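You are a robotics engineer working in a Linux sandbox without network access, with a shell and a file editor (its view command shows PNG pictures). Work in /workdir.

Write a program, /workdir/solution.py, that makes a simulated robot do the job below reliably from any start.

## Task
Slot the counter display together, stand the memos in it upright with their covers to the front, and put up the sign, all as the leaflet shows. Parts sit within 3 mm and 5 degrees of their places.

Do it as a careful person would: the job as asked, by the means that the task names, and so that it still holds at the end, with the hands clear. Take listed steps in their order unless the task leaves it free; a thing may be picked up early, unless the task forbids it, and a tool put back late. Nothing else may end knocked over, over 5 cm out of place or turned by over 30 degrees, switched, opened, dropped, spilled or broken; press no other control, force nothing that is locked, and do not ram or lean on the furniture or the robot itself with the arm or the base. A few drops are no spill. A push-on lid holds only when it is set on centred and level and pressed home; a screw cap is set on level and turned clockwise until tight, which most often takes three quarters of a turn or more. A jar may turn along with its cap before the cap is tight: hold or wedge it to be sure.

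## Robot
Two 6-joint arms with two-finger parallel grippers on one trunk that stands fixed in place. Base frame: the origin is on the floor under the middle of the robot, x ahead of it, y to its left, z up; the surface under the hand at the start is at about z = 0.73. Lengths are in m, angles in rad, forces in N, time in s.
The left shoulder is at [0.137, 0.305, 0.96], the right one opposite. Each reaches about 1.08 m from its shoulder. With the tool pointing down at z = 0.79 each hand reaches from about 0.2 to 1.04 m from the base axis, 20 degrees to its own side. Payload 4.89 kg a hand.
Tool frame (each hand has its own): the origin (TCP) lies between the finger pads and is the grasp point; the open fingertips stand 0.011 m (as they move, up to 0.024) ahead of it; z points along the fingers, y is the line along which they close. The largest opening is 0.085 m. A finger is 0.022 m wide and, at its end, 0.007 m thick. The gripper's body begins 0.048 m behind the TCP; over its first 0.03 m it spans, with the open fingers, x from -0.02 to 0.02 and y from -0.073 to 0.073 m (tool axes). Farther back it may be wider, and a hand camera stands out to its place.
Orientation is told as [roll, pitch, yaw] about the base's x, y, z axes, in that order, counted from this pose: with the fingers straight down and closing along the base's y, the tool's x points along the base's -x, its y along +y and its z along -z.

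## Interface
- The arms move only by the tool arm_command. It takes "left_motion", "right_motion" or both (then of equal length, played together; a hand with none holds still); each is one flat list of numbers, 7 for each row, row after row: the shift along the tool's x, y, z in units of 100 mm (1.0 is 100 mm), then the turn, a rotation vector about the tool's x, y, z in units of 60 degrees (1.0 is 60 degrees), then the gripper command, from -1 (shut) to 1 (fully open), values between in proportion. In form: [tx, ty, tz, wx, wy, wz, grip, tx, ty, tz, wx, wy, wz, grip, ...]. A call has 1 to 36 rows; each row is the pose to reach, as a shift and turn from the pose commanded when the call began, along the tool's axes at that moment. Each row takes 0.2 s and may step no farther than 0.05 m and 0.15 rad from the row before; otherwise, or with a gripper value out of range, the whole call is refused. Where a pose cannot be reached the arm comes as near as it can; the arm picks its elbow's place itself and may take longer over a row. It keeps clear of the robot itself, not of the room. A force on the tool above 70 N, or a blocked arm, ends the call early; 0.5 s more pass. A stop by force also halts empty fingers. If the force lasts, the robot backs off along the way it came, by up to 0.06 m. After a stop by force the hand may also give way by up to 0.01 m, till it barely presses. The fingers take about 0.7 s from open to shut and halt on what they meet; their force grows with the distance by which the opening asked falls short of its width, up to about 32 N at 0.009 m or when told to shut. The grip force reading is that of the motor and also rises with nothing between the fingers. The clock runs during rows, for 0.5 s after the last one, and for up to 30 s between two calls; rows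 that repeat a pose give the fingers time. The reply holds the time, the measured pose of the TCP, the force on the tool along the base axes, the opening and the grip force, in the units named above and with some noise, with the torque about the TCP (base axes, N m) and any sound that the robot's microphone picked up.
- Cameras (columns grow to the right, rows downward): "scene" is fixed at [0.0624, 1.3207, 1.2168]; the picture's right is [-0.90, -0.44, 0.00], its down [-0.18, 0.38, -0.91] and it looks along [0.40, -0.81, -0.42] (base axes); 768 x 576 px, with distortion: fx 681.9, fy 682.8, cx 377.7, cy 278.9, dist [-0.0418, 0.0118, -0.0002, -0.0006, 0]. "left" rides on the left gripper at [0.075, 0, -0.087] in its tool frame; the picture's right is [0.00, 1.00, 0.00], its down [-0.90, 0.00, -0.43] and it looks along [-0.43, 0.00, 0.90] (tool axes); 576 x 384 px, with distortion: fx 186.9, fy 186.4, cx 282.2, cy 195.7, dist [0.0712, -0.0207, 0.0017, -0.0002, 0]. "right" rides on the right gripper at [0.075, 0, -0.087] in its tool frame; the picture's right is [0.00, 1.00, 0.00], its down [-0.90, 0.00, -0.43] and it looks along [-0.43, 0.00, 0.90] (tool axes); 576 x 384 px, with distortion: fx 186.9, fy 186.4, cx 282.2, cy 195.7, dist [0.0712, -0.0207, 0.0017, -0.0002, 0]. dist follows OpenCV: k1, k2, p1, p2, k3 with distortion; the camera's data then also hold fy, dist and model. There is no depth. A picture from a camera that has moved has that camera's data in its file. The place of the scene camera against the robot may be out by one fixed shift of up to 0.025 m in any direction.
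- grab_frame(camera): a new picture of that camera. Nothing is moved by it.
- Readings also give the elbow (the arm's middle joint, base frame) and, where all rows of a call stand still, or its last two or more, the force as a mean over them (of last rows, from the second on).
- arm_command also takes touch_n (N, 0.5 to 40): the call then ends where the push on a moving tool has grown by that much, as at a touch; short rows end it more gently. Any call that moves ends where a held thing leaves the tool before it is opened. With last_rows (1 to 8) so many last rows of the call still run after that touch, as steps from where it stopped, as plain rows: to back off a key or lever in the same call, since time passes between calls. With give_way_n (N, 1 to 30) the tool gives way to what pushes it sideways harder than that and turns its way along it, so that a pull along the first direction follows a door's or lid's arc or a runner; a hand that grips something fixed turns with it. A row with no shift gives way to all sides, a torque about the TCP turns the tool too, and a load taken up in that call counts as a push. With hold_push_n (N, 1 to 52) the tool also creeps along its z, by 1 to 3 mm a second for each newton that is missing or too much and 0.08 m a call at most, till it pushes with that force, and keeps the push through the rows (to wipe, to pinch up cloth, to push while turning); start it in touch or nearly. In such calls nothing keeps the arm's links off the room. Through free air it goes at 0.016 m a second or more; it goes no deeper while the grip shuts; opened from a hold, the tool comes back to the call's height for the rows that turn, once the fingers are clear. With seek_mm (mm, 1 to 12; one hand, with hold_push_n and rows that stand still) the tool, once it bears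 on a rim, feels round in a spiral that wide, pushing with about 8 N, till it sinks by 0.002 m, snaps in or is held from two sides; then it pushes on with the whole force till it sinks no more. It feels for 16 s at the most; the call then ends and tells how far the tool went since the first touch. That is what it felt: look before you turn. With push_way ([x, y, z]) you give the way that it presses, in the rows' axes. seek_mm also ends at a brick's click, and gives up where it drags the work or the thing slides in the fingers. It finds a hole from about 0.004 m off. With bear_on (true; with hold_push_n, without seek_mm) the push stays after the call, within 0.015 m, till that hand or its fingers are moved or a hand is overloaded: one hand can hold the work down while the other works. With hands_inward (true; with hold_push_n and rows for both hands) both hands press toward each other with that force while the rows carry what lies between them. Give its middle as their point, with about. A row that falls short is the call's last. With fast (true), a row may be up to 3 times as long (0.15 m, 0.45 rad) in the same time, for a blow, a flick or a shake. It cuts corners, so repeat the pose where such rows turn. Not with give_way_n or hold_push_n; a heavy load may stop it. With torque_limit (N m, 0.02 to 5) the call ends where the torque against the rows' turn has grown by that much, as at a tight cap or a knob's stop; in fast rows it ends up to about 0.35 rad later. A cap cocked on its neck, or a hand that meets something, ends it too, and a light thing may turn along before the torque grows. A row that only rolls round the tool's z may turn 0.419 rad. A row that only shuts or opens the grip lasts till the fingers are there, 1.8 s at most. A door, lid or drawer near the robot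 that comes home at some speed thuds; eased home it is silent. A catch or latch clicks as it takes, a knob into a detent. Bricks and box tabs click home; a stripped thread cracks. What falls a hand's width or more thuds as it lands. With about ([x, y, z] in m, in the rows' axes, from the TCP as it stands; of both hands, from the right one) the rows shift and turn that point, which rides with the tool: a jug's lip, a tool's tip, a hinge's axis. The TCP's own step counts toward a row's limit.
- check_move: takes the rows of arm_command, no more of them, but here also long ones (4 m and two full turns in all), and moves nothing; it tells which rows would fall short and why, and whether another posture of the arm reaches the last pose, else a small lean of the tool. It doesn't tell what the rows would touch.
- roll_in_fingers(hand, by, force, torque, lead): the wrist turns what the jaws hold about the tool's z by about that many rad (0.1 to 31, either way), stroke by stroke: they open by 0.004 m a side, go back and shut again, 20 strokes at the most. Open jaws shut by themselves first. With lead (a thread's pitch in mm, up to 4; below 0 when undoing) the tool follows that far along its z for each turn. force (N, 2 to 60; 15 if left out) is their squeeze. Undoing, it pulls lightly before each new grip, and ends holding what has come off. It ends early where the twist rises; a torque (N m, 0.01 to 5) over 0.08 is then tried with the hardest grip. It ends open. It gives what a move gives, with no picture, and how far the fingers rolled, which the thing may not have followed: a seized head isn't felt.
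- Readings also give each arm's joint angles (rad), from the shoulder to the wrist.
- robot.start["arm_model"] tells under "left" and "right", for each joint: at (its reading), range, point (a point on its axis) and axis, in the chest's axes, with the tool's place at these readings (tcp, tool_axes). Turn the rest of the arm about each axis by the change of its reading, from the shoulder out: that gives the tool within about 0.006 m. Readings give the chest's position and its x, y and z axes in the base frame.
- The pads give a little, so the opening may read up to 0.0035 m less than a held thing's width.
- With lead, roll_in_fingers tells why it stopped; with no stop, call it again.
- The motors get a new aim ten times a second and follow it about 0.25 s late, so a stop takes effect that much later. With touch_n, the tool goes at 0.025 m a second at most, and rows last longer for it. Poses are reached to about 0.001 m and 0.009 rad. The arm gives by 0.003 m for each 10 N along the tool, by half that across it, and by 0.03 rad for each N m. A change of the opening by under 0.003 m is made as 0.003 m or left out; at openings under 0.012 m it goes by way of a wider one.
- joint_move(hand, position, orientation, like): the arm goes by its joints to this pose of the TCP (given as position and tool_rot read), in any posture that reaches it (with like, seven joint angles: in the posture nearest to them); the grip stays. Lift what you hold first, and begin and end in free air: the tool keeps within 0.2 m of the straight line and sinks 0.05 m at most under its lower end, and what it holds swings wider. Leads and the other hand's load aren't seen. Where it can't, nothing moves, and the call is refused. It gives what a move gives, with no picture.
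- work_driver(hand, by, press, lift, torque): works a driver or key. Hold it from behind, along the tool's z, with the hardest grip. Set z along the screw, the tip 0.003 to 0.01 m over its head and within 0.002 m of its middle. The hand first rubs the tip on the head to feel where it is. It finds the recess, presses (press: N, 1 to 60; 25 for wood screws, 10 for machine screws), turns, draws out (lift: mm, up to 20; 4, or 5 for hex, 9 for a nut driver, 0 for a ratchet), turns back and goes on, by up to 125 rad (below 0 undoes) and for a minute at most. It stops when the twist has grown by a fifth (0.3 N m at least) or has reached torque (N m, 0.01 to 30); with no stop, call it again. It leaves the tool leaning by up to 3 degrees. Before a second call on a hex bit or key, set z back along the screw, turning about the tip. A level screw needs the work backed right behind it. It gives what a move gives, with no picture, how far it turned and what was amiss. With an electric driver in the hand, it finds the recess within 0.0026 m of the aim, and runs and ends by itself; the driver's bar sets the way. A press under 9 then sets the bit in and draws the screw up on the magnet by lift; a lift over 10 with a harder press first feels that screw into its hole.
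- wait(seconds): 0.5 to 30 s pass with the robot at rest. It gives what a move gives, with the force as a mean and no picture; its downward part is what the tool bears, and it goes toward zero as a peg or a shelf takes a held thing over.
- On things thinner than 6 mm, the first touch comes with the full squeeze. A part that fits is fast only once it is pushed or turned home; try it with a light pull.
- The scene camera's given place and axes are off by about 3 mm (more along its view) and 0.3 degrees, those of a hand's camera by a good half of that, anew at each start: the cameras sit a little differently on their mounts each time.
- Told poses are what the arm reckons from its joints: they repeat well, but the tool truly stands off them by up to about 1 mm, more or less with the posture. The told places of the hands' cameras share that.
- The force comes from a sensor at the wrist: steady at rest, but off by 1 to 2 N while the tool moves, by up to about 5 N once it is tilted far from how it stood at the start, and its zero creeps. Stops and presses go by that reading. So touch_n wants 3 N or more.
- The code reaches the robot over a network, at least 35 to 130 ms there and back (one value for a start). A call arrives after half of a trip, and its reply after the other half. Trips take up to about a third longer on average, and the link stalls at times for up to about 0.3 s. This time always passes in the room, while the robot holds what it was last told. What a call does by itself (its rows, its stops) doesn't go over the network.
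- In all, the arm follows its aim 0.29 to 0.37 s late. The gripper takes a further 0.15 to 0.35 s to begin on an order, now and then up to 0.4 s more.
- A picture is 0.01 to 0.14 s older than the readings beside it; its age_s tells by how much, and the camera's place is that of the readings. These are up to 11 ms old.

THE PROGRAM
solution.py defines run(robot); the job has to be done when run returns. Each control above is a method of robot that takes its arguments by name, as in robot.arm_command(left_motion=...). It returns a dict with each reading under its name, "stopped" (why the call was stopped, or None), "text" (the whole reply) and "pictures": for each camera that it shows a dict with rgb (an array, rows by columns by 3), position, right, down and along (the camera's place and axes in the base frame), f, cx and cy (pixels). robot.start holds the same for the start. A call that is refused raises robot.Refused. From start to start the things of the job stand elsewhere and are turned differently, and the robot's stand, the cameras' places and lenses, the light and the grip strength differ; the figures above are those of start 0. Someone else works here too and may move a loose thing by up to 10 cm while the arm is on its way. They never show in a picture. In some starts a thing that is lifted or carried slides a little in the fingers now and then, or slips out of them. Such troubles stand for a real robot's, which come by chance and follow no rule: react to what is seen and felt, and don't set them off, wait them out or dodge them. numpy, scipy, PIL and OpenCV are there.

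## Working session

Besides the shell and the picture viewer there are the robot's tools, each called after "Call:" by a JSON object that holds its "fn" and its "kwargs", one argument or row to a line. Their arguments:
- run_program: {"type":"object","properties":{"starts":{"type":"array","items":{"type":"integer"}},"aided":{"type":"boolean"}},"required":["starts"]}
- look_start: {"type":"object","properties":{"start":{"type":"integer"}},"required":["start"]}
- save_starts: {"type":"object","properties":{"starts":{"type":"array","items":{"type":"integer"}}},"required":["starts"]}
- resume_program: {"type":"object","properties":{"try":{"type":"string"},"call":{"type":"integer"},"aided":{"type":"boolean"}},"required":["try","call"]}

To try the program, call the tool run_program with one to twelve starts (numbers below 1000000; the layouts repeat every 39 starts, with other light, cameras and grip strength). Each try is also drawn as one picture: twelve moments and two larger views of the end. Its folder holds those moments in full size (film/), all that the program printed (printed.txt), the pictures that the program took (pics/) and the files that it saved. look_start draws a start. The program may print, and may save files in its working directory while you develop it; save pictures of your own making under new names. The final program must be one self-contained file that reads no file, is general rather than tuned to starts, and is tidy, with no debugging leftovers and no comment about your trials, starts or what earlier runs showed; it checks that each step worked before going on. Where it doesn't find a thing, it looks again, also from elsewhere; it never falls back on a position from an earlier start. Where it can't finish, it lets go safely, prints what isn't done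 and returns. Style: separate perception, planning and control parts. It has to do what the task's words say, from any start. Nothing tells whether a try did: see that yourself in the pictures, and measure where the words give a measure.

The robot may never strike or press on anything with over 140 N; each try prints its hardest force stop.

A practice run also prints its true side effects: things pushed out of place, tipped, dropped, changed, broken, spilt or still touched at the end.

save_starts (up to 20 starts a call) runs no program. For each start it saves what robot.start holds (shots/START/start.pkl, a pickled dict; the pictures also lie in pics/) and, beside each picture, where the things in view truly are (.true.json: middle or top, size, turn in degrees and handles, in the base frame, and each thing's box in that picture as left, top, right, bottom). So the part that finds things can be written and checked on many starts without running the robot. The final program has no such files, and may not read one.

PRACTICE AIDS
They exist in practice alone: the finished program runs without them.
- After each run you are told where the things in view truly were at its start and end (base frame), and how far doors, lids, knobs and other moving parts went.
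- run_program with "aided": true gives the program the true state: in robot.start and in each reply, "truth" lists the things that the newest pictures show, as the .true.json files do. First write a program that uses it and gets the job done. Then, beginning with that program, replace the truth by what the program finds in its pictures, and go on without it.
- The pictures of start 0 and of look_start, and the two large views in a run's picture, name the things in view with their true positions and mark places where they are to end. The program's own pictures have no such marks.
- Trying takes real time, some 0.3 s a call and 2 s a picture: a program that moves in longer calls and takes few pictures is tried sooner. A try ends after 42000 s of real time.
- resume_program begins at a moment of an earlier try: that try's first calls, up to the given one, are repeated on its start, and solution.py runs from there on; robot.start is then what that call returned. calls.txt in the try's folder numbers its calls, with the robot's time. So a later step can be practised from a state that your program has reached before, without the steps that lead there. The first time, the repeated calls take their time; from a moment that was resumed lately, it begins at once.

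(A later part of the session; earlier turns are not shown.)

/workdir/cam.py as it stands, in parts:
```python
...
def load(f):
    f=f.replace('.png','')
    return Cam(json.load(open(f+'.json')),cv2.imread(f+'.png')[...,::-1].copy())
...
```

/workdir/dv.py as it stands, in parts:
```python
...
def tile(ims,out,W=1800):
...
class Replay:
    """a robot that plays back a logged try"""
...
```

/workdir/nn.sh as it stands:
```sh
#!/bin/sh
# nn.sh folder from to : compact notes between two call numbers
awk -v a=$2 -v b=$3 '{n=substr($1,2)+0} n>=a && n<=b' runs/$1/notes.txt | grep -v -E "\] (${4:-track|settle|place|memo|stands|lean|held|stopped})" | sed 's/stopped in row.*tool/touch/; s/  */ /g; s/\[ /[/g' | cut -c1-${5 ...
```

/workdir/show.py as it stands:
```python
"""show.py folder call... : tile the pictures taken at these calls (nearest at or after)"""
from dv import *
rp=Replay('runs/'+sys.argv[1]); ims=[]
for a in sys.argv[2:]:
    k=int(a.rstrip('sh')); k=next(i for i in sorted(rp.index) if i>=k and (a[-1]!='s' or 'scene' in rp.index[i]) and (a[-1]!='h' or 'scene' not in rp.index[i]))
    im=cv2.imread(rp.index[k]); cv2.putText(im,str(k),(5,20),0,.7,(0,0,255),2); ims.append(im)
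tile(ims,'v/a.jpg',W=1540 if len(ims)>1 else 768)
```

View /workdir/v/a.jpg

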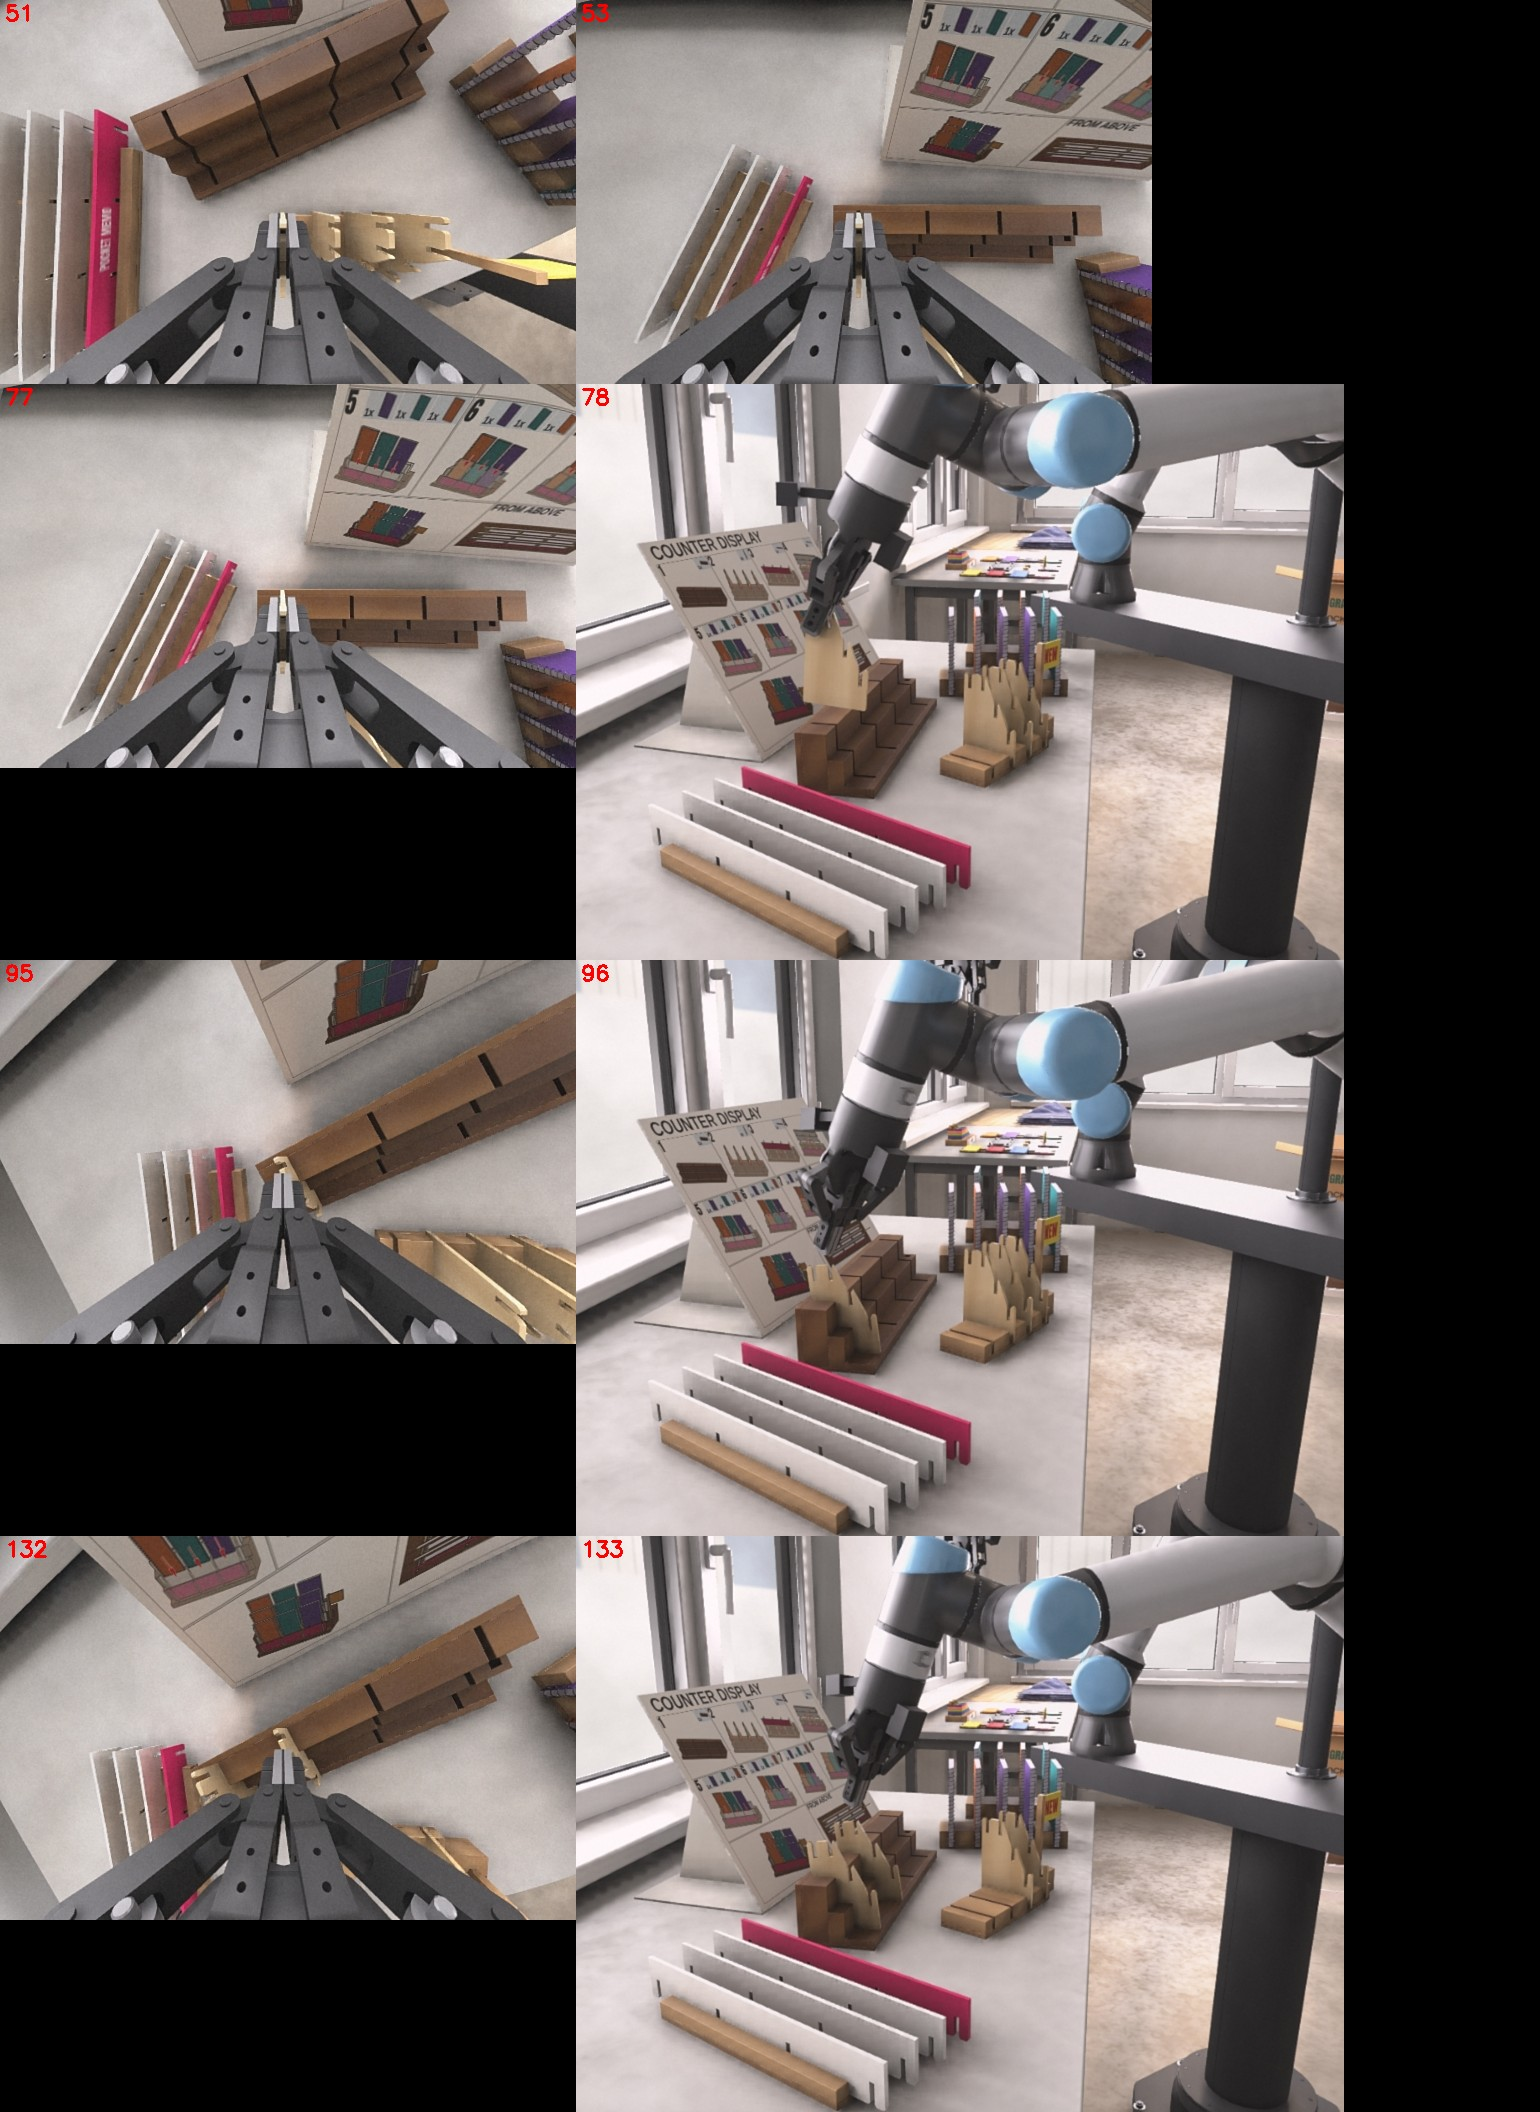

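```bash
cd /workdir && python3 show.py 012_start124 214s 235s 249s 252s 273s 272h
```

```text
(no output)
```

View /workdir/v/a.jpg

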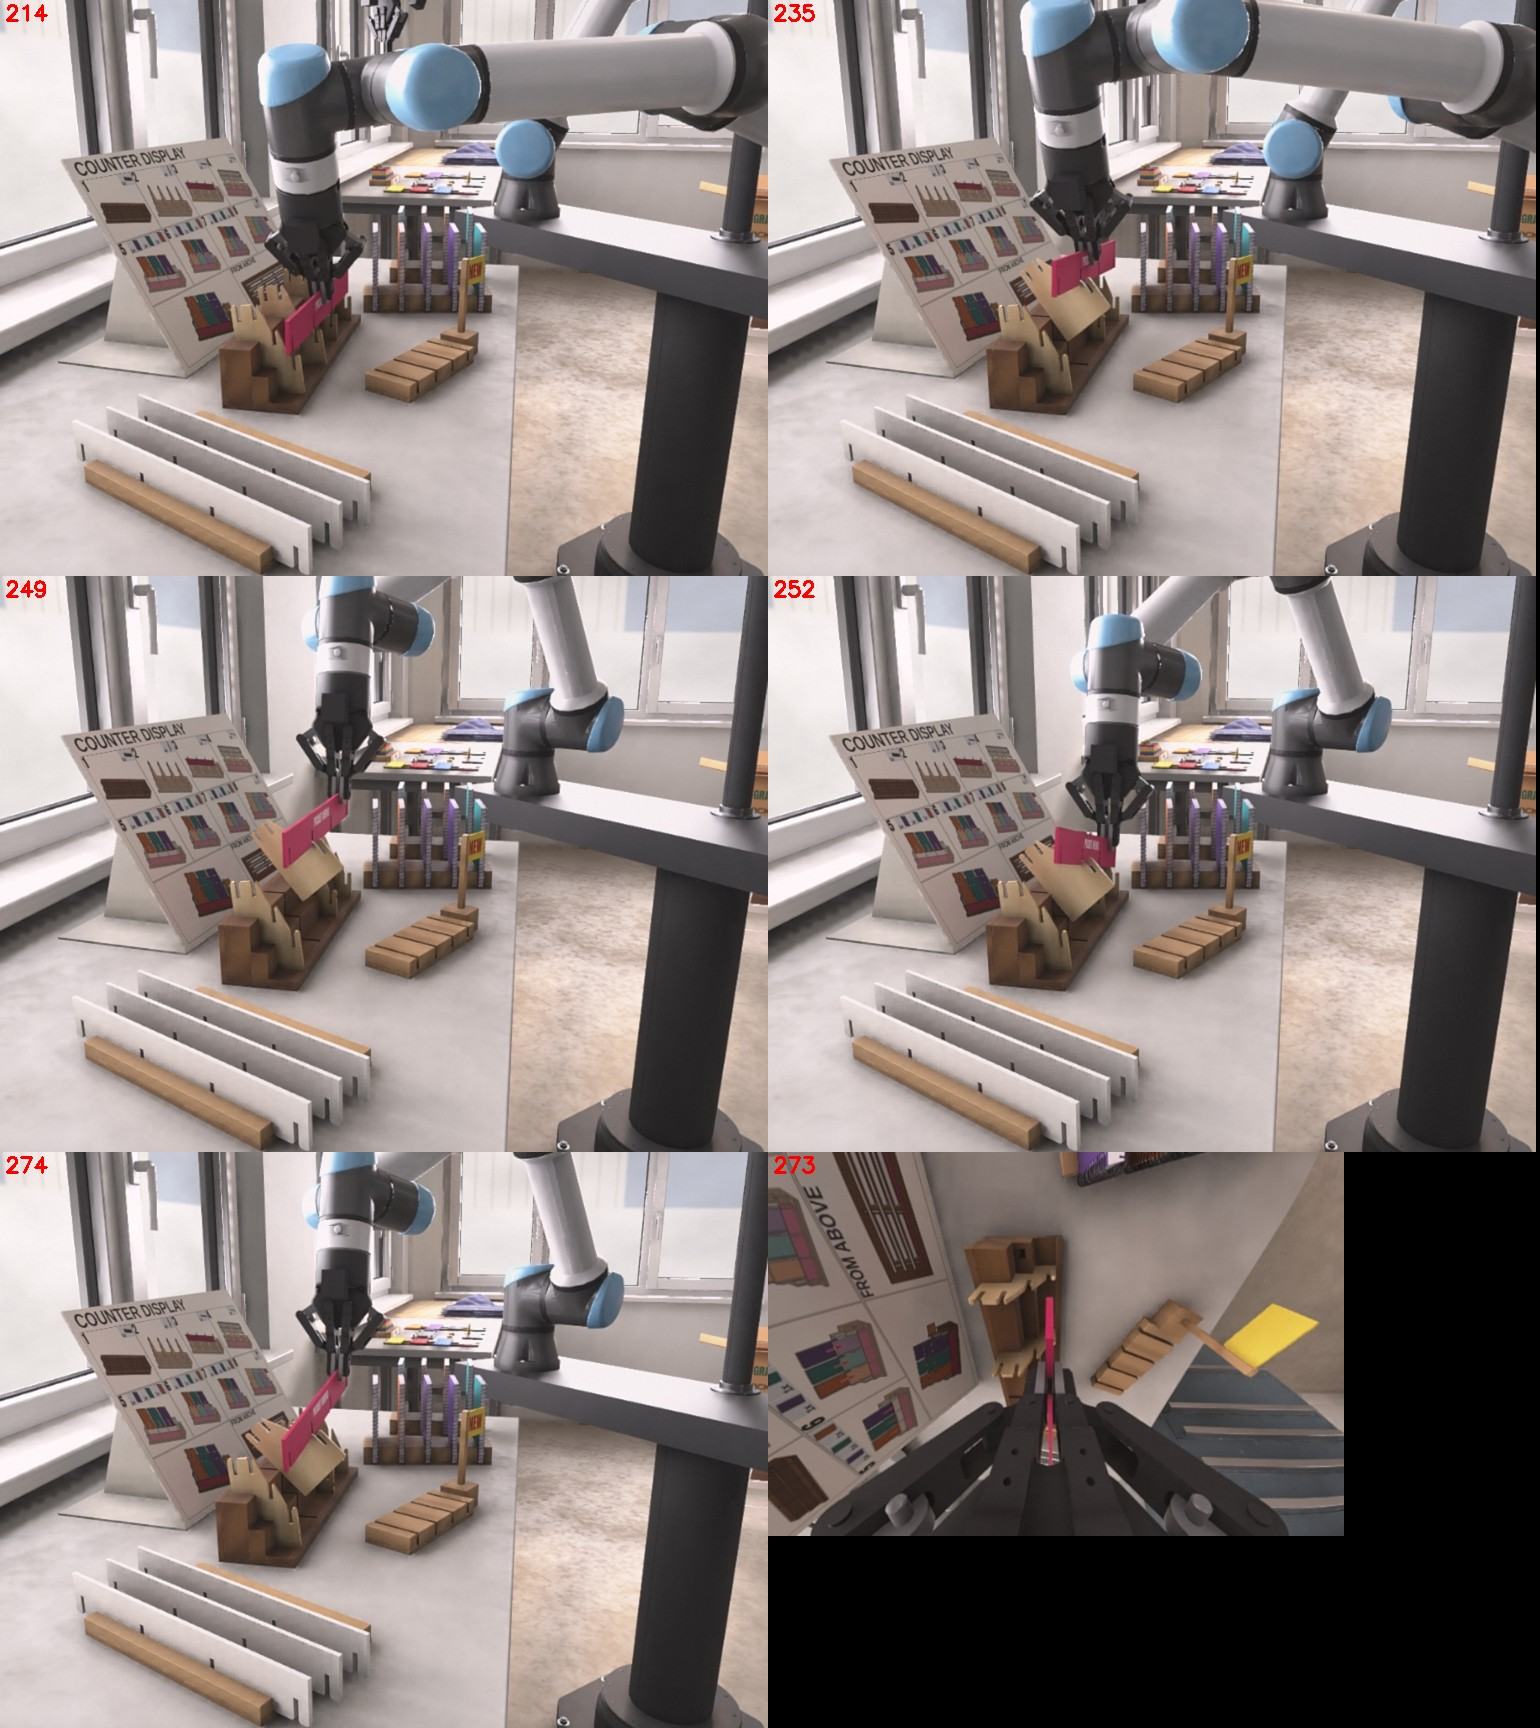

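```bash
cd /workdir && cat runs/012_start127/printed.txt | cut -c1-150; ./nn.sh 012_start127 160 900 'settle|place|memo|lean|stopped|track|stands|lifted|gripped' 130 | sed 's/\] 0\.[0-9]* \[[^]]*\] \[/] [/' | awk 'NR<=135'
```

```text
name rail: the part does not go in
rail 2: the part does not go in
purple memo of row 1: the part does not go in
purple memo of row 3: the part does not go in
purple memo of row 3: the part does not go in
The display is complete.
[165] locate name rail 0.82 [2.01 -0.03 -0.63 -0.01 -0.26 0. ] [45, 67]
[165] held [0.06 -0. 0.01 -0.04 0.03 -0.03] [0.45 0.14 0.82 0.18 0.48 0.1 ]
[168] locate name rail 0.81 [-0.3 -0.02 0.57 -0.06 0.45 0.01] [46, 61]
[168] held [-0.07 -0.01 0.11 -0.09 0.04 0. ] [0.46 0.14 0.84 0.18 0.49 0.1 ]
[174] entered (0, 0) False [0.63 -0.19 28.56 -0.31 0.14 -0.22] [-1. -0.5 1.4]
[175] lowered True [1.11 0.07 9.66 -0.2 0.14 -0.22] [0.1 -0.7 -0.8]
[182] entered (0, 1) True [0.3 1.03 33.48 -0.2 -0.26 -0.11] [-3. -0.6 -1.2]
[188] entered (0, -1) True [-0.38 -0.96 35.26 -0.09 0.09 0.12] [1. 0.1 -2. ]
[194] entered (-1, 0) False [-1.21 -0.09 29.25 -0.09 0.49 0.18] [-1.7 -1.3 3.7]
[195] lowered True [0.63 0.1 18.86 -0.09 0.09 0.06] [-1.4 -2.3 2. ]
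[197] TROUBLE name rail the part does not go in
[200] locate name rail 0.82 [0.23 -0.04 0.28 0.04 0.02 0.07] [46, 64]
[200] held [0.15 -0. -0. -0.02 -0.2 0. ] [0.45 0.14 0.83 0.18 0.48 0.1 ]
[203] locate name rail 0.81 [-0.38 -0.15 0.21 0.13 0. 0.04] [46, 58]
[203] held [-0.09 -0.01 0.06 -0.05 -0.11 -0.07] [0.48 0.14 0.85 0.18 0.5 0.1 ]
[208] entered (0, 0) False [0.52 -0.09 28.7 -0.11 0.37 0.01] [1. 1.5 3.4]
[209] lowered False [-0.08 0.23 3.6 0. 0.37 0.07] [-0.1 1.1 3.4]
[214] pressed -30 True -0.28 [0.3 0.3 2.5]
[217] locate name rail 0.81 [-0.14 0.04 -0.08 -0.05 -0.06 0.01] [111, 20]
[217] sits name rail 0.81 [-0.07 0.1 0. -0.13 -0.13 0.09]
[217] == rail 1 left [0. 0. 47.85 0. 180. 0. ]
[229] locate rail 0.76 [1.01 -0.14 -0.53 0.12 -0.21 0. ] [46, 71]
[229] held [0.16 -0.01 -0.06 -0.03 -0. -0.06] [0.46 0.14 0.8 0.18 0.46 0.09]
[232] locate rail 0.82 [-0.36 -0.04 -0.01 -0.01 0.03 -0. ] [46, 72]
[232] held [-0.03 -0. -0.02 -0.04 0.04 -0.02] [0.44 0.14 0.8 0.18 0.46 0.1 ]
[238] entered (0, 0) False [-0.77 -0.04 28.88 -0.14 -0.08 -0.23] [-0.2 0.3 2.6]
[239] lowered True [-0.77 0.2 -1.22 0.15 -0.08 -0.23] [0.2 1.1 1.1]
[244] pressed -30 True -0.07 [0.5 0.4 1.7]
[247] locate rail 0.81 [-0.04 0.06 -0.05 0.04 -0.03 0. ] [66, 18]
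[247] sits rail 0.81 [-0.1 0.25 0.02 0.46 -0.07 -0.01]
[247] == rail 2 left [0. 0. 47.85 0. 180. 0. ]
[259] locate rail 0.74 [1.24 -0.03 -0.67 0.01 -0.35 0.05] [44, 76]
[259] held [0.17 -0. -0.04 -0.01 -0.05 -0.03] [0.45 0.14 0.79 0.18 0.45 0.1 ]
[262] locate rail 0.81 [-0.04 -0.04 -0.22 -0.01 0.1 -0.06] [44, 70]
[262] held [-0.01 -0. -0.18 -0.04 0.1 -0.03] [0.44 0.14 0.79 0.18 0.45 0.1 ]
[265] entered (0, 0) False [0.28 0.09 29.29 -0.04 -0.03 0.12] [-0.2 1. 3.7]
[266] lowered True [0.55 0.29 8.88 -0.16 0.25 0.12] [-0.2 -0.2 1.1]
[272] entered (0, 1) True [-1.09 1.1 30.2 0.19 -0.49 0. ] [-1.5 1.5 -1.9]
[273] lowered True [-1.13 0.85 25.3 -0.15 -0.61 0. ] [-0.8 1. -3.1]
[279] entered (0, -1) False [0.16 -1.3 28.89 0.19 -0.03 0. ] [1.9 0.8 2. ]
[280] lowered True [0.34 -0.76 24.79 0.02 -0.03 -0.17] [0.2 -1.8 0.4]
[286] entered (-1, 0) False [-2.38 0.52 29.49 -0.04 -0.2 0. ] [0.2 0.4 3.4]
[287] lowered True [-3.27 0.65 17.38 -0.16 0.14 0. ] [0.1 0.5 -0.1]
[289] TROUBLE rail 2 the part does not go in
[292] locate rail 0.76 [0.14 -0.08 0.23 0.08 0.02 0.08] [44, 72]
[292] held [0.13 -0. 0.14 -0.01 -0.05 -0.02] [0.44 0.14 0.79 0.18 0.45 0.1 ]
[295] locate rail 0.78 [0.14 -0.01 0.25 0.01 0.02 -0.09] [45, 73]
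[295] held [0.01 -0. 0.11 -0.02 -0.09 -0.03] [0.44 0.14 0.78 0.18 0.45 0.1 ]
[300] entered (0, 0) False [0.04 0.35 28.61 -0.16 0.38 -0.17] [0.2 0.2 -0.6]
[301] lowered True [-0.35 0.24 16.01 -0.16 0.38 -0.11] [-0.3 -0.4 0.3]
[306] entered (1, 0) False [2.06 0.2 29.32 0.01 -0.02 -0.11] [0.2 -0.1 4.4]
[307] lowered True [1.55 0.23 2.83 0.01 -0.54 -0.23] [0.8 1.6 -3. ]
[312] pressed -30 True -0.07 [-0.1 0.8 1.5]
[315] locate rail 0.79 [0.09 0.07 -0.06 0.04 -0.02 0.02] [108, 30]
[315] sits rail 0.79 [0.19 0.35 -0.07 0.88 -0.08 0.06]
[315] == rail 3 left [0. 0. 47.85 0. 180. 0. ]
[328] locate rail 0.73 [0.73 -0.06 -0.7 0.06 -0.4 -0.01] [45, 76]
[328] held [0.07 -0. -0.06 0.02 0.01 -0.03] [0.43 0.14 0.78 0.18 0.44 0.1 ]
[331] locate rail 0.78 [0.31 -0.1 -0.2 0.1 -0.12 0.02] [44, 74]
[331] held [0.05 -0.01 -0.06 0. -0.06 -0.04] [0.44 0.14 0.77 0.18 0.44 0.1 ]
[335] entered (0, 0) False [0.05 -0.26 27.48 0.07 0.02 -0.14] [0.4 0.8 1.3]
[336] lowered False [-0.14 -0.17 11.08 0.18 0.25 -0.03] [2.9 -0.3 2.4]
[341] pressed -30 True -0.21 [-0.1 -0.8 2.3]
[344] locate rail 0.79 [0.1 0.01 -0.07 -0.03 -0.01 0.01] [112, 32]
[344] sits rail 0.79 [0.34 -0.08 -0.22 -0.05 -0.04 0.04]
[344] == orange memo of row 1 left [0. 0. 128.96 0. 180. 0. ]
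[356] locate memo 0.89 [-0.01 -0.02 -0.24 0.11 0.14 -0.01] [31, 0]
[356] held [0.02 0. -0. 0. 0. 0.02] [0.85 0.15 0.5 0.15 0.32 0.14]
[359] locate memo 0.88 [0.12 -0. 0.24 0.02 0.04 0. ] [31, 0]
[359] held [-0.01 -0. 0.02 0.01 -0. -0. ] [0.85 0.15 0.5 0.15 0.32 0.14]
[363] entered (0, 0) False [-0.29 0.49 61.34 0.03 0.2 0.15] [-0.2 1.1 0. ]
[364] lowered True [-0.93 0. -0.06 0.03 0.2 0.15] [0.4 0.1 0.7]
[368] locate memo 0.96 [-0.04 -0.13 0.09 -0.06 -0.02 0. ] [55, 0]
[368] sits memo 0.96 [-0.34 -0.44 0.18 0.07 -0.07 0.09]
[368] == teal memo of row 1 left [0. 0. 128.96 0. 180. 0. ]
[380] locate memo 0.76 [0.1 0.02 0.01 -0.06 0.15 -0.04] [26, 0]
[380] held [0.24 0.04 -0.02 0.22 -0.07 -0.07] [0.84 0.14 0.52 0.1 0.32 0.18]
[383] locate memo 0.77 [-0.04 0.01 0.03 -0.03 -0.02 -0.07] [55, 0]
[383] held [-0.02 -0. 0. 0. 0.01 -0.04] [0.85 0.15 0.5 0.15 0.32 0.15]
[390] entered (0, 0) False [0.25 -0.54 61.94 -0.27 0.12 0.13] [0. 0.8 0.8]
[391] lowered True [0.25 0.44 0.34 0.24 0.06 0.14] [-0.2 0.7 1.5]
[395] locate memo 0.90 [-0.02 0.22 0.13 0.1 -0.03 0.02] [66, 0]
[395] sits memo 0.90 [0.3 0.66 0.38 0.28 -0.05 0.18]
[395] == purple memo of row 1 left [0. 0. 128.96 0. 180. 0. ]
[409] locate memo 0.74 [0.11 0. -0.17 0.01 0.21 -0.03] [26, 0]
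[409] held [0.03 -0. 0.11 0. -0.01 -0.02] [0.84 0.15 0.51 0.15 0.33 0.19]
[412] locate memo 0.69 [0.02 -0.03 0.02 0.13 0.05 -0. ] [48, 19]
[412] held [0.33 0.01 -0.08 0.06 -0.15 0.02] [0.47 0.14 0.4 0.11 0.22 0.18]
[415] entered (0, 0) False [0.39 -0.62 61.93 -0.34 -0.15 -0.21] [-0.8 0.8 1.2]
[416] lowered True [-0.01 -1.36 49.33 -0.45 -0.26 -0.38] [-0.4 0.4 -0.5]
[422] entered (0, 1) False [0.19 1.3 61.83 -0.16 -0.21 0.03] [0.2 0.3 -0.3]
[423] lowered True [-0.23 -0.82 47.95 -1.02 -0.38 -0.4 ] [-2.2 1.1 1.5]
[431] entered (0, -1) False [0.01 -1.56 62.03 -0.05 -0.03 -0.37] [-0.6 -0.2 -0.1]
[432] lowered True [0.32 -2.75 44.03 -0.45 -0.15 -0.67] [-1. 1.2 0.4]
[439] entered (-1, 0) False [-2.13 0.93 61.85 0.47 0.37 -0.07] [-0.2 0.4 -0.7]
[440] lowered True [-1.56 -2.46 43.84 -0.45 0.31 -0.21] [-2.3 1.9 1.6]
[442] TROUBLE purple memo of row 1 the part does not go in
[445] locate memo 0.68 [0.24 -0.02 0.65 0.09 -0.17 0.01] [27, 0]
[445] held [0.04 -0. 0.06 -0. -0.02 -0.03] [0.83 0.15 0.7 0.15 0.51 0.19]
[448] locate memo 0.51 [0.15 0.04 -0.23 -0.02 -0.07 -0.07] [24, 23]
[448] held [-0.05 0.01 -0.05 0.06 0.04 -0.03] [0.45 0.15 0.4 0.13 0.23 0.19]
[453] entered (0, 0) False [-0.95 0.55 62.01 -0.04 0.02 0.26] [-0.7 0.3 0.9]
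[454] lowered True [-0.6 -2.24 44.03 -0.84 0.01 0.69] [-2.2 0.6 0.5]
[461] entered (1, 0) False [1.37 0.35 62.1 0.13 0.25 -0.09] [0.2 0.7 -0.4]
[462] lowered True [2.62 1.81 -1.78 0.13 -0.15 -0.09] [-0.3 0.2 -0.9]
[466] locate memo 0.92 [0.01 0.61 -0.12 0.28 0.03 0.03] [55, 0]
[466] sits memo 0.92 [-0.18 1.4 -0.3 0.16 0.05 0.48]
[466] == orange memo of row 2 left [0. 0. 128.96 0. 180. 0. ]
[478] locate memo 0.84 [0.24 -0.02 0.28 0.07 0.19 -0.02] [29, 0]
[478] held [-0. 0. 0. 0.01 -0. -0.04] [0.85 0.15 0.51 0.15 0.32 0.19]
[481] locate memo 0.85 [-0.2 0. -0.41 0.01 0.01 -0.04] [31, 0]
[481] held [-0.03 0. -0.03 0.01 0.03 -0.04] [0.85 0.15 0.5 0.15 0.32 0.19]
[484] entered (0, 0) False [-0.54 -0.04 62.25 0.1 0.21 0.3 ] [-1.3 -0.7 -0.4]
[485] lowered True [-0.52 0.32 -0.05 0.1 0.21 0.3 ] [-0.6 -0.1 0.5]
[489] locate memo 0.91 [-0.03 0.27 0.11 0.13 -0.03 0.09] [73, 0]
[489] sits memo 0.91 [0.31 0.59 0.31 0.71 -0.04 0.32]
[489] == teal memo of row 2 left [0. 0. 128.96 0. 180. 0. ]
[504] locate memo 0.73 [0.14 -0. 0.23 0.04 0.06 -0.03] [26, 0]
[504] held [0.04 0. 0.12 0.01 -0.01 -0.03] [0.85 0.15 0.52 0.15 0.32 0.19]
[507] locate memo 0.75 [0. -0.02 0.01 0.09 -0.03 -0.01] [31, 0]
[507] held [0.04 0. 0.06 0. -0.02 0.01] [0.85 0.15 0.5 0.15 0.32 0.15]
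[510] entered (0, 0) False [0.52 -0.32 61.72 0.03 -0.33 -0.18] [-0.2 -0.3 -0.3]
[511] lowered True [0.04 -0.33 0.52 0.03 -0.22 -0.18] [-1.2 0.1 1.4]
[515] locate memo 0.92 [-0.01 -0.7 0.07 -0.31 -0.02 0.09] [64, 0]
[515] sits memo 0.92 [0.38 0.31 0.19 1.01 -0.02 -0.13]
[515] == purple memo of row 2 left [0. 0. 128.96 0. 180. 0. ]
[528] locate memo 0.72 [0.44 0.05 0.34 0.19 -0.07 -0.09] [29, 0]
[528] held [0.1 0.01 0.04 -0.02 -0.04 0.16] [0.85 0.15 0.51 0.15 0.32 0.15]
[531] locate memo 0.60 [-0.21 0.03 -0.68 -0.1 0.16 -0.05] [29, 0]
[531] held [-0.02 0. -0.1 -0.01 0.05 -0.04] [0.85 0.15 0.55 0.15 0.33 0.19]
[534] entered (0, 0) False [0.05 -0.77 62.21 0.05 0.28 -0.11] [0. 0.5 0.1]
[535] lowered True [-0.42 -0.34 0.11 0.05 0.28 -0.11] [-0.9 0.9 1. ]
[539] locate memo 0.89 [-0.04 -0.54 0.08 -0.24 -0.03 0.15] [64, 0]
[539] sits memo 0.89 [-0.15 1.61 0.05 1.78 -0.07 0.18]
[539] == orange memo of row 3 left [0. 0. 128.96 0. 180. 0. ]
```

```bash
cd /workdir && python3 -c "
import json,glob
d=json.load(open(sorted(glob.glob('shots/10/pics/*left*.true.json'))[0]))
print(type(d)); 
for t in (d if isinstance(d,list) else d.get('things',d)): print(t)
" | cut -c1-260; ./nn.sh 012_start127 539 900 'settle|place|memo|lean|stopped|track|stands|lifted|gripped' 130 | sed 's/\] 0\.[0-9]* \[[^]]*\] \[/] [/' | grep -v held | head -70
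```

```text
<class 'dict'>
{'name': 'display base', 'centre': [0.516, 0.52, 0.766], 'size': [0.328, 0.089, 0.072], 'yaw': -121.0, 'tilt': 0, 'foot_top_z': [0.73, 0.802], 'box': [212, 165, 356, 276]}
{'name': 'slotted upright', 'centre': [0.327, 0.602, 0.789], 'size': [0.004, 0.073, 0.106], 'yaw': -87.0, 'tilt': 1, 'foot_top_z': [0.736, 0.842], 'box': [338, 109, 362, 165]}
{'name': 'slotted upright', 'centre': [0.329, 0.562, 0.789], 'size': [0.004, 0.073, 0.106], 'yaw': -87.0, 'tilt': 1, 'foot_top_z': [0.736, 0.842], 'box': [319, 111, 333, 166]}
{'name': 'slotted upright', 'centre': [0.331, 0.522, 0.789], 'size': [0.004, 0.073, 0.106], 'yaw': -87.0, 'tilt': 1, 'foot_top_z': [0.736, 0.842], 'box': [298, 112, 305, 167]}
{'name': 'slotted upright', 'centre': [0.333, 0.482, 0.789], 'size': [0.004, 0.073, 0.106], 'yaw': -87.0, 'tilt': 1, 'foot_top_z': [0.736, 0.842], 'box': [275, 113, 280, 169]}
{'name': 'name rail', 'centre': [0.519, 0.791, 0.756], 'size': [0.288, 0.004, 0.04], 'yaw': -12.0, 'tilt': 0, 'foot_top_z': [0.736, 0.776], 'box': [394, 156, 469, 264]}
{'name': 'slotted rail', 'centre': [0.526, 0.826, 0.756], 'size': [0.288, 0.004, 0.04], 'yaw': -12.0, 'tilt': 0, 'foot_top_z': [0.736, 0.776], 'box': [401, 160, 489, 276]}
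{'name': 'slotted rail', 'centre': [0.534, 0.861, 0.756], 'size': [0.288, 0.004, 0.04], 'yaw': -12.0, 'tilt': 0, 'foot_top_z': [0.736, 0.776], 'box': [412, 164, 507, 281]}
{'name': 'slotted rail', 'centre': [0.542, 0.896, 0.756], 'size': [0.288, 0.004, 0.04], 'yaw': -12.0, 'tilt': 0, 'foot_top_z': [0.736, 0.776], 'box': [426, 168, 525, 285]}
{'name': 'pocket memo', 'centre': [0.539, 0.273, 0.799], 'size': [0.081, 0.008, 0.127], 'yaw': -100.0, 'tilt': 0, 'foot_top_z': [0.736, 0.863], 'box': [132, 225, 206, 268]}
{'name': 'pocket memo', 'centre': [0.404, 0.148, 0.799], 'size': [0.081, 0.008, 0.127], 'yaw': -101.0, 'tilt': 0, 'foot_top_z': [0.736, 0.863], 'box': [8, 165, 133, 203]}
{'name': 'pocket memo', 'centre': [0.457, 0.287, 0.799], 'size': [0.081, 0.008, 0.127], 'yaw': -100.0, 'tilt': 0, 'foot_top_z': [0.736, 0.863], 'box': [124, 193, 208, 232]}
{'name': 'pocket memo', 'centre': [0.486, 0.132, 0.799], 'size': [0.081, 0.008, 0.127], 'yaw': -101.0, 'tilt': 0, 'foot_top_z': [0.736, 0.863], 'box': [28, 205, 138, 248]}
{'name': 'pocket memo', 'centre': [0.415, 0.294, 0.799], 'size': [0.081, 0.008, 0.127], 'yaw': -100.0, 'tilt': 0, 'foot_top_z': [0.736, 0.863], 'box': [120, 170, 208, 208]}
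{'name': 'pocket memo', 'centre': [0.581, 0.265, 0.799], 'size': [0.081, 0.008, 0.127], 'yaw': -100.0, 'tilt': 0, 'foot_top_z': [0.736, 0.863], 'box': [135, 266, 165, 283]}
{'name': 'pocket memo', 'centre': [0.445, 0.14, 0.799], 'size': [0.081, 0.008, 0.127], 'yaw': -101.0, 'tilt': 0, 'foot_top_z': [0.736, 0.863], 'box': [18, 189, 131, 227]}
[539] locate memo 0.89 [-0.04 -0.54 0.08 -0.24 -0.03 0.15] [64, 0]
[539] sits memo 0.89 [-0.15 1.61 0.05 1.78 -0.07 0.18]
[539] == orange memo of row 3 left [0. 0. 128.96 0. 180. 0. ]
[552] locate memo 0.86 [0.15 0.01 0.29 -0.03 0.03 -0.03] [29, 0]
[555] locate memo 0.75 [0.26 0.03 0.41 0.21 -0.26 -0.04] [19, 0]
[558] entered (0, 0) False [-0.06 0.03 31.54 -0.1 0.09 0.12] [0.1 1. 0. ]
[559] lowered True [-0.04 0.25 0.84 -0.1 -0.03 0.12] [-1.1 0.3 1.3]
[563] locate memo 0.87 [-0.01 1.61 0. 0.73 0.01 0.1 ] [80, 0]
[563] sits memo 0.87 [-0.13 0.45 -0.02 0.85 0.01 0.32]
[563] == teal memo of row 3 left [0. 0. 128.96 0. 180. 0. ]
[577] locate memo 0.72 [-0.13 -0.14 -0.67 -0.01 0.81 0.09] [57, 0]
[580] locate memo 0.70 [0.72 0.08 1.45 0.27 -0.49 -0.13] [41, 0]
[583] entered (0, 0) False [0.33 -0.47 32.21 0.01 0. -0.1 ] [-0.6 0.3 1.4]
[584] lowered True [0.01 -0.16 0.8 0.01 0.12 -0.1 ] [-0.8 -0.3 1. ]
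[588] locate memo 0.85 [-0. -0.73 0.04 -0.33 -0.02 0.07] [54, 0]
[588] sits memo 0.85 [0.22 -0.2 0.12 0.11 -0.02 0.1 ]
[588] == purple memo of row 3 left [0. 0. 128.96 0. 180. 0. ]
[600] locate memo 0.75 [0.05 -0. -0.02 0.02 0.02 -0.04] [29, 0]
[603] locate memo 0.65 [0.24 -0.02 -0.01 0.07 0.09 0.06] [29, 4]
[609] entered (0, 0) True [-1.36 -0.13 32.78 -0.02 0.47 0.37] [-0.9 -0.4 -0.3]
[610] lowered True [-1.48 -0.16 32.69 -0.02 0.58 0.37] [-0.6 -0.2 -0.4]
[617] entered (0, 1) False [-0.52 1.08 33.06 0.1 0.18 -0.21] [0.6 -0.3 3. ]
[618] lowered True [-0.62 1.25 33.06 0.1 0.18 -0.1 ] [0. 0.8 0.8]
[625] entered (0, -1) False [-1.05 -0.94 33.25 0.21 0.01 0.41] [-0.8 0.5 2.9]
[626] lowered True [-0.91 -0.87 33.06 0.21 0.18 0.41] [-0.3 0.6 0.7]
[631] entered (-1, 0) True [-1.31 0.22 33.34 0.1 -0.22 -0.04] [-1.3 0. 0. ]
[632] lowered True [-1.35 0.08 33.05 -0.01 0.07 -0.08] [-1.1 -1.3 0.7]
[634] TROUBLE purple memo of row 3 the part does not go in
[637] locate memo 0.64 [0.3 0. 0.64 -0. -0.39 -0.03] [23, 0]
[640] locate memo 0.63 [0.14 -0.05 -0.28 0.19 0.03 0.07] [31, 21]
[644] entered (0, 0) False [-0.33 -0.24 30.9 -0.01 -0.18 0.02] [-0.9 0.1 0. ]
[645] lowered True [0.93 -0.18 15.39 -0.01 -0.58 0.02] [-1.8 -2.8 -1.5]
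[650] entered (1, 0) False [0.51 -0.75 32.74 -0.12 0.39 0.05] [-1. -1.6 1.7]
[651] lowered True [1.7 -0.07 5.21 -0.12 -0.12 -0.07] [-2.3 -1.8 -1.1]
[656] entered (-1, 1) False [-1.9 2.07 32.33 0.38 0.39 0.05] [-0.8 -0.4 0.7]
[657] lowered True [-0.91 2.21 19.31 0.38 -0.01 0.05] [-1.9 -1.6 -1.3]
[664] entered (-1, -1) False [-1.48 -2.44 32.7 -0.06 -0.12 0.03] [-1.2 -1.2 0.9]
[665] lowered True [0.26 -2.08 18.19 -0.01 -0.52 -0.1 ] [-1.6 -2. -1.3]
[667] TROUBLE purple memo of row 3 the part does not go in
[670] locate memo 0.42 [-0.01 0.07 0.84 -0.29 0.2 -0.06] [32, 46]
[673] locate memo 0.40 [-0.51 -0.03 -0.16 0.12 0.13 -0. ] [25, 45]
[677] entered (0, 0) True [0.22 0.56 34.2 -0.06 0.09 -0.01] [-1.3 -0.3 0.7]
[678] lowered False [-0.3 0.27 -6.1 -0.06 0.09 -0.01] [-1.3 -0.6 0.4]
[682] locate memo 0.61 [-0.04 0.46 -0.3 0.24 -0.05 0.07] [47, 30]
[682] sits memo 0.61 [-0.44 0.05 -0.54 0.57 -0.13 0.2 ]
[682] == sign left [0. 0. 125.96 0. 180. 0. ]
[695] locate sign 0.71 [0.05 -0.01 -0.21 0.2 0.15 -0.08] [103, 0]
[698] locate sign 0.84 [-0.03 -0.01 0.1 -0. -0.21 -0.01] [43, 0]
[701] entered (0, 0) False [-0.09 0.26 21.19 0.33 -0.14 0.16] [-1.1 0.5 -0.3]
[702] lowered False [0.17 0.63 -5.41 0.33 -0.14 0.16] [-0.9 1.3 0. ]
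[706] lost base 0.44 1764
[706] locate sign 0.39 [-0.04 -0.05 -0.15 0.63 -0.54 -0.52] [57, 0]
[706] sits sign 0.39 [-0.82 -1.08 -0.03 0.63 -0.54 -0.52]
[711] lost base 0.38 3373
[711] locate upright 0.23 [0.17 0.01 0.07 -0.05 0.04 0.01] [0, 0, 77]
[711] sits upright 0.23 [0.26 0.09 0.09 -0.18 0.04 0.04]
[711] locate upright 0.23 [0.26 -0.11 -0.05 -0.19 0.06 0.27] [42, 36, 45]
[711] sits upright 0.23 [0.26 -0.09 -0.06 -0.18 0.05 0.28]
[711] locate upright 0.17 [0.32 -0.04 0.02 -0.25 0.11 0.1 ] [105, 57, 115]
[711] sits upright 0.17 [0.66 0.31 0.19 -0.7 0.18 0.21]
[711] locate upright 0.33 [-0.11 0.11 0.02 -0.4 -0.04 -0.01] [37, 30, 0]
[711] sits upright 0.33 [-0.14 0.36 0. -0.41 -0.05 -0.02]
[711] locate name rail 0.66 [-0.24 0.36 0.37 -0.07 -0.07 0.09] [185, 0, 165]
[711] sits name rail 0.66 [-0.54 0.52 0.48 -0.38 -0.09 0.14]
[711] locate rail 0.25 [0. 0.1 0.02 -0.43 -0.02 0.03] [24, 2, 32]
[711] sits rail 0.25 [-0.18 0.47 0.1 -0.83 -0.05 0.07]
[711] locate rail 0.36 [-0.7 0.22 -0.02 -1.13 -0.01 0.02] [15, 9, 19]
[711] sits rail 0.36 [-0.77 0.55 0.22 -1.01 0.01 -0.03]
[711] locate rail 0.61 [0.09 0.13 -0.09 0.92 0.08 0.04] [2, 169, 14]
[711] sits rail 0.61 [0.06 0. -0.03 0.56 0.08 0.04]
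```

```bash
cd /workdir && python3 - <<'E'
from dv import *
rp=Replay('runs/012_start127')
ks=[k for k in sorted(rp.index) if k>=690]
print([(k,rp.index[k].split('/')[-1]) for k in ks])
ims=[]
for k in ks[-5:]:
    im=cv2.imread(rp.index[k]); ims.append(im)
def crop(im,x0,y0,x1,y1,s): return cv2.resize(im[y0:y1,x0:x1],None,fx=s,fy=s,interpolation=cv2.INTER_CUBIC)
tile(ims,'v/a.jpg',W=1540)
E
ls runs/012_start127/film
```

```text
[(692, '725_left.png'), (694, '727_left.png'), (695, '728_scene.png'), (697, '730_left.png'), (698, '731_scene.png'), (705, '738_left.png'), (706, '739_scene.png'), (708, '741_left.png'), (710, '743_left.png'), (711, '744_scene.png')]
00_0s.png
01_165s.png
02_300s.png
03_454s.png
04_560s.png
05_709s.png
06_752s.png
07_825s.png
08_876s.png
09_986s.png
10_1026s.png
11_1052s.png
```

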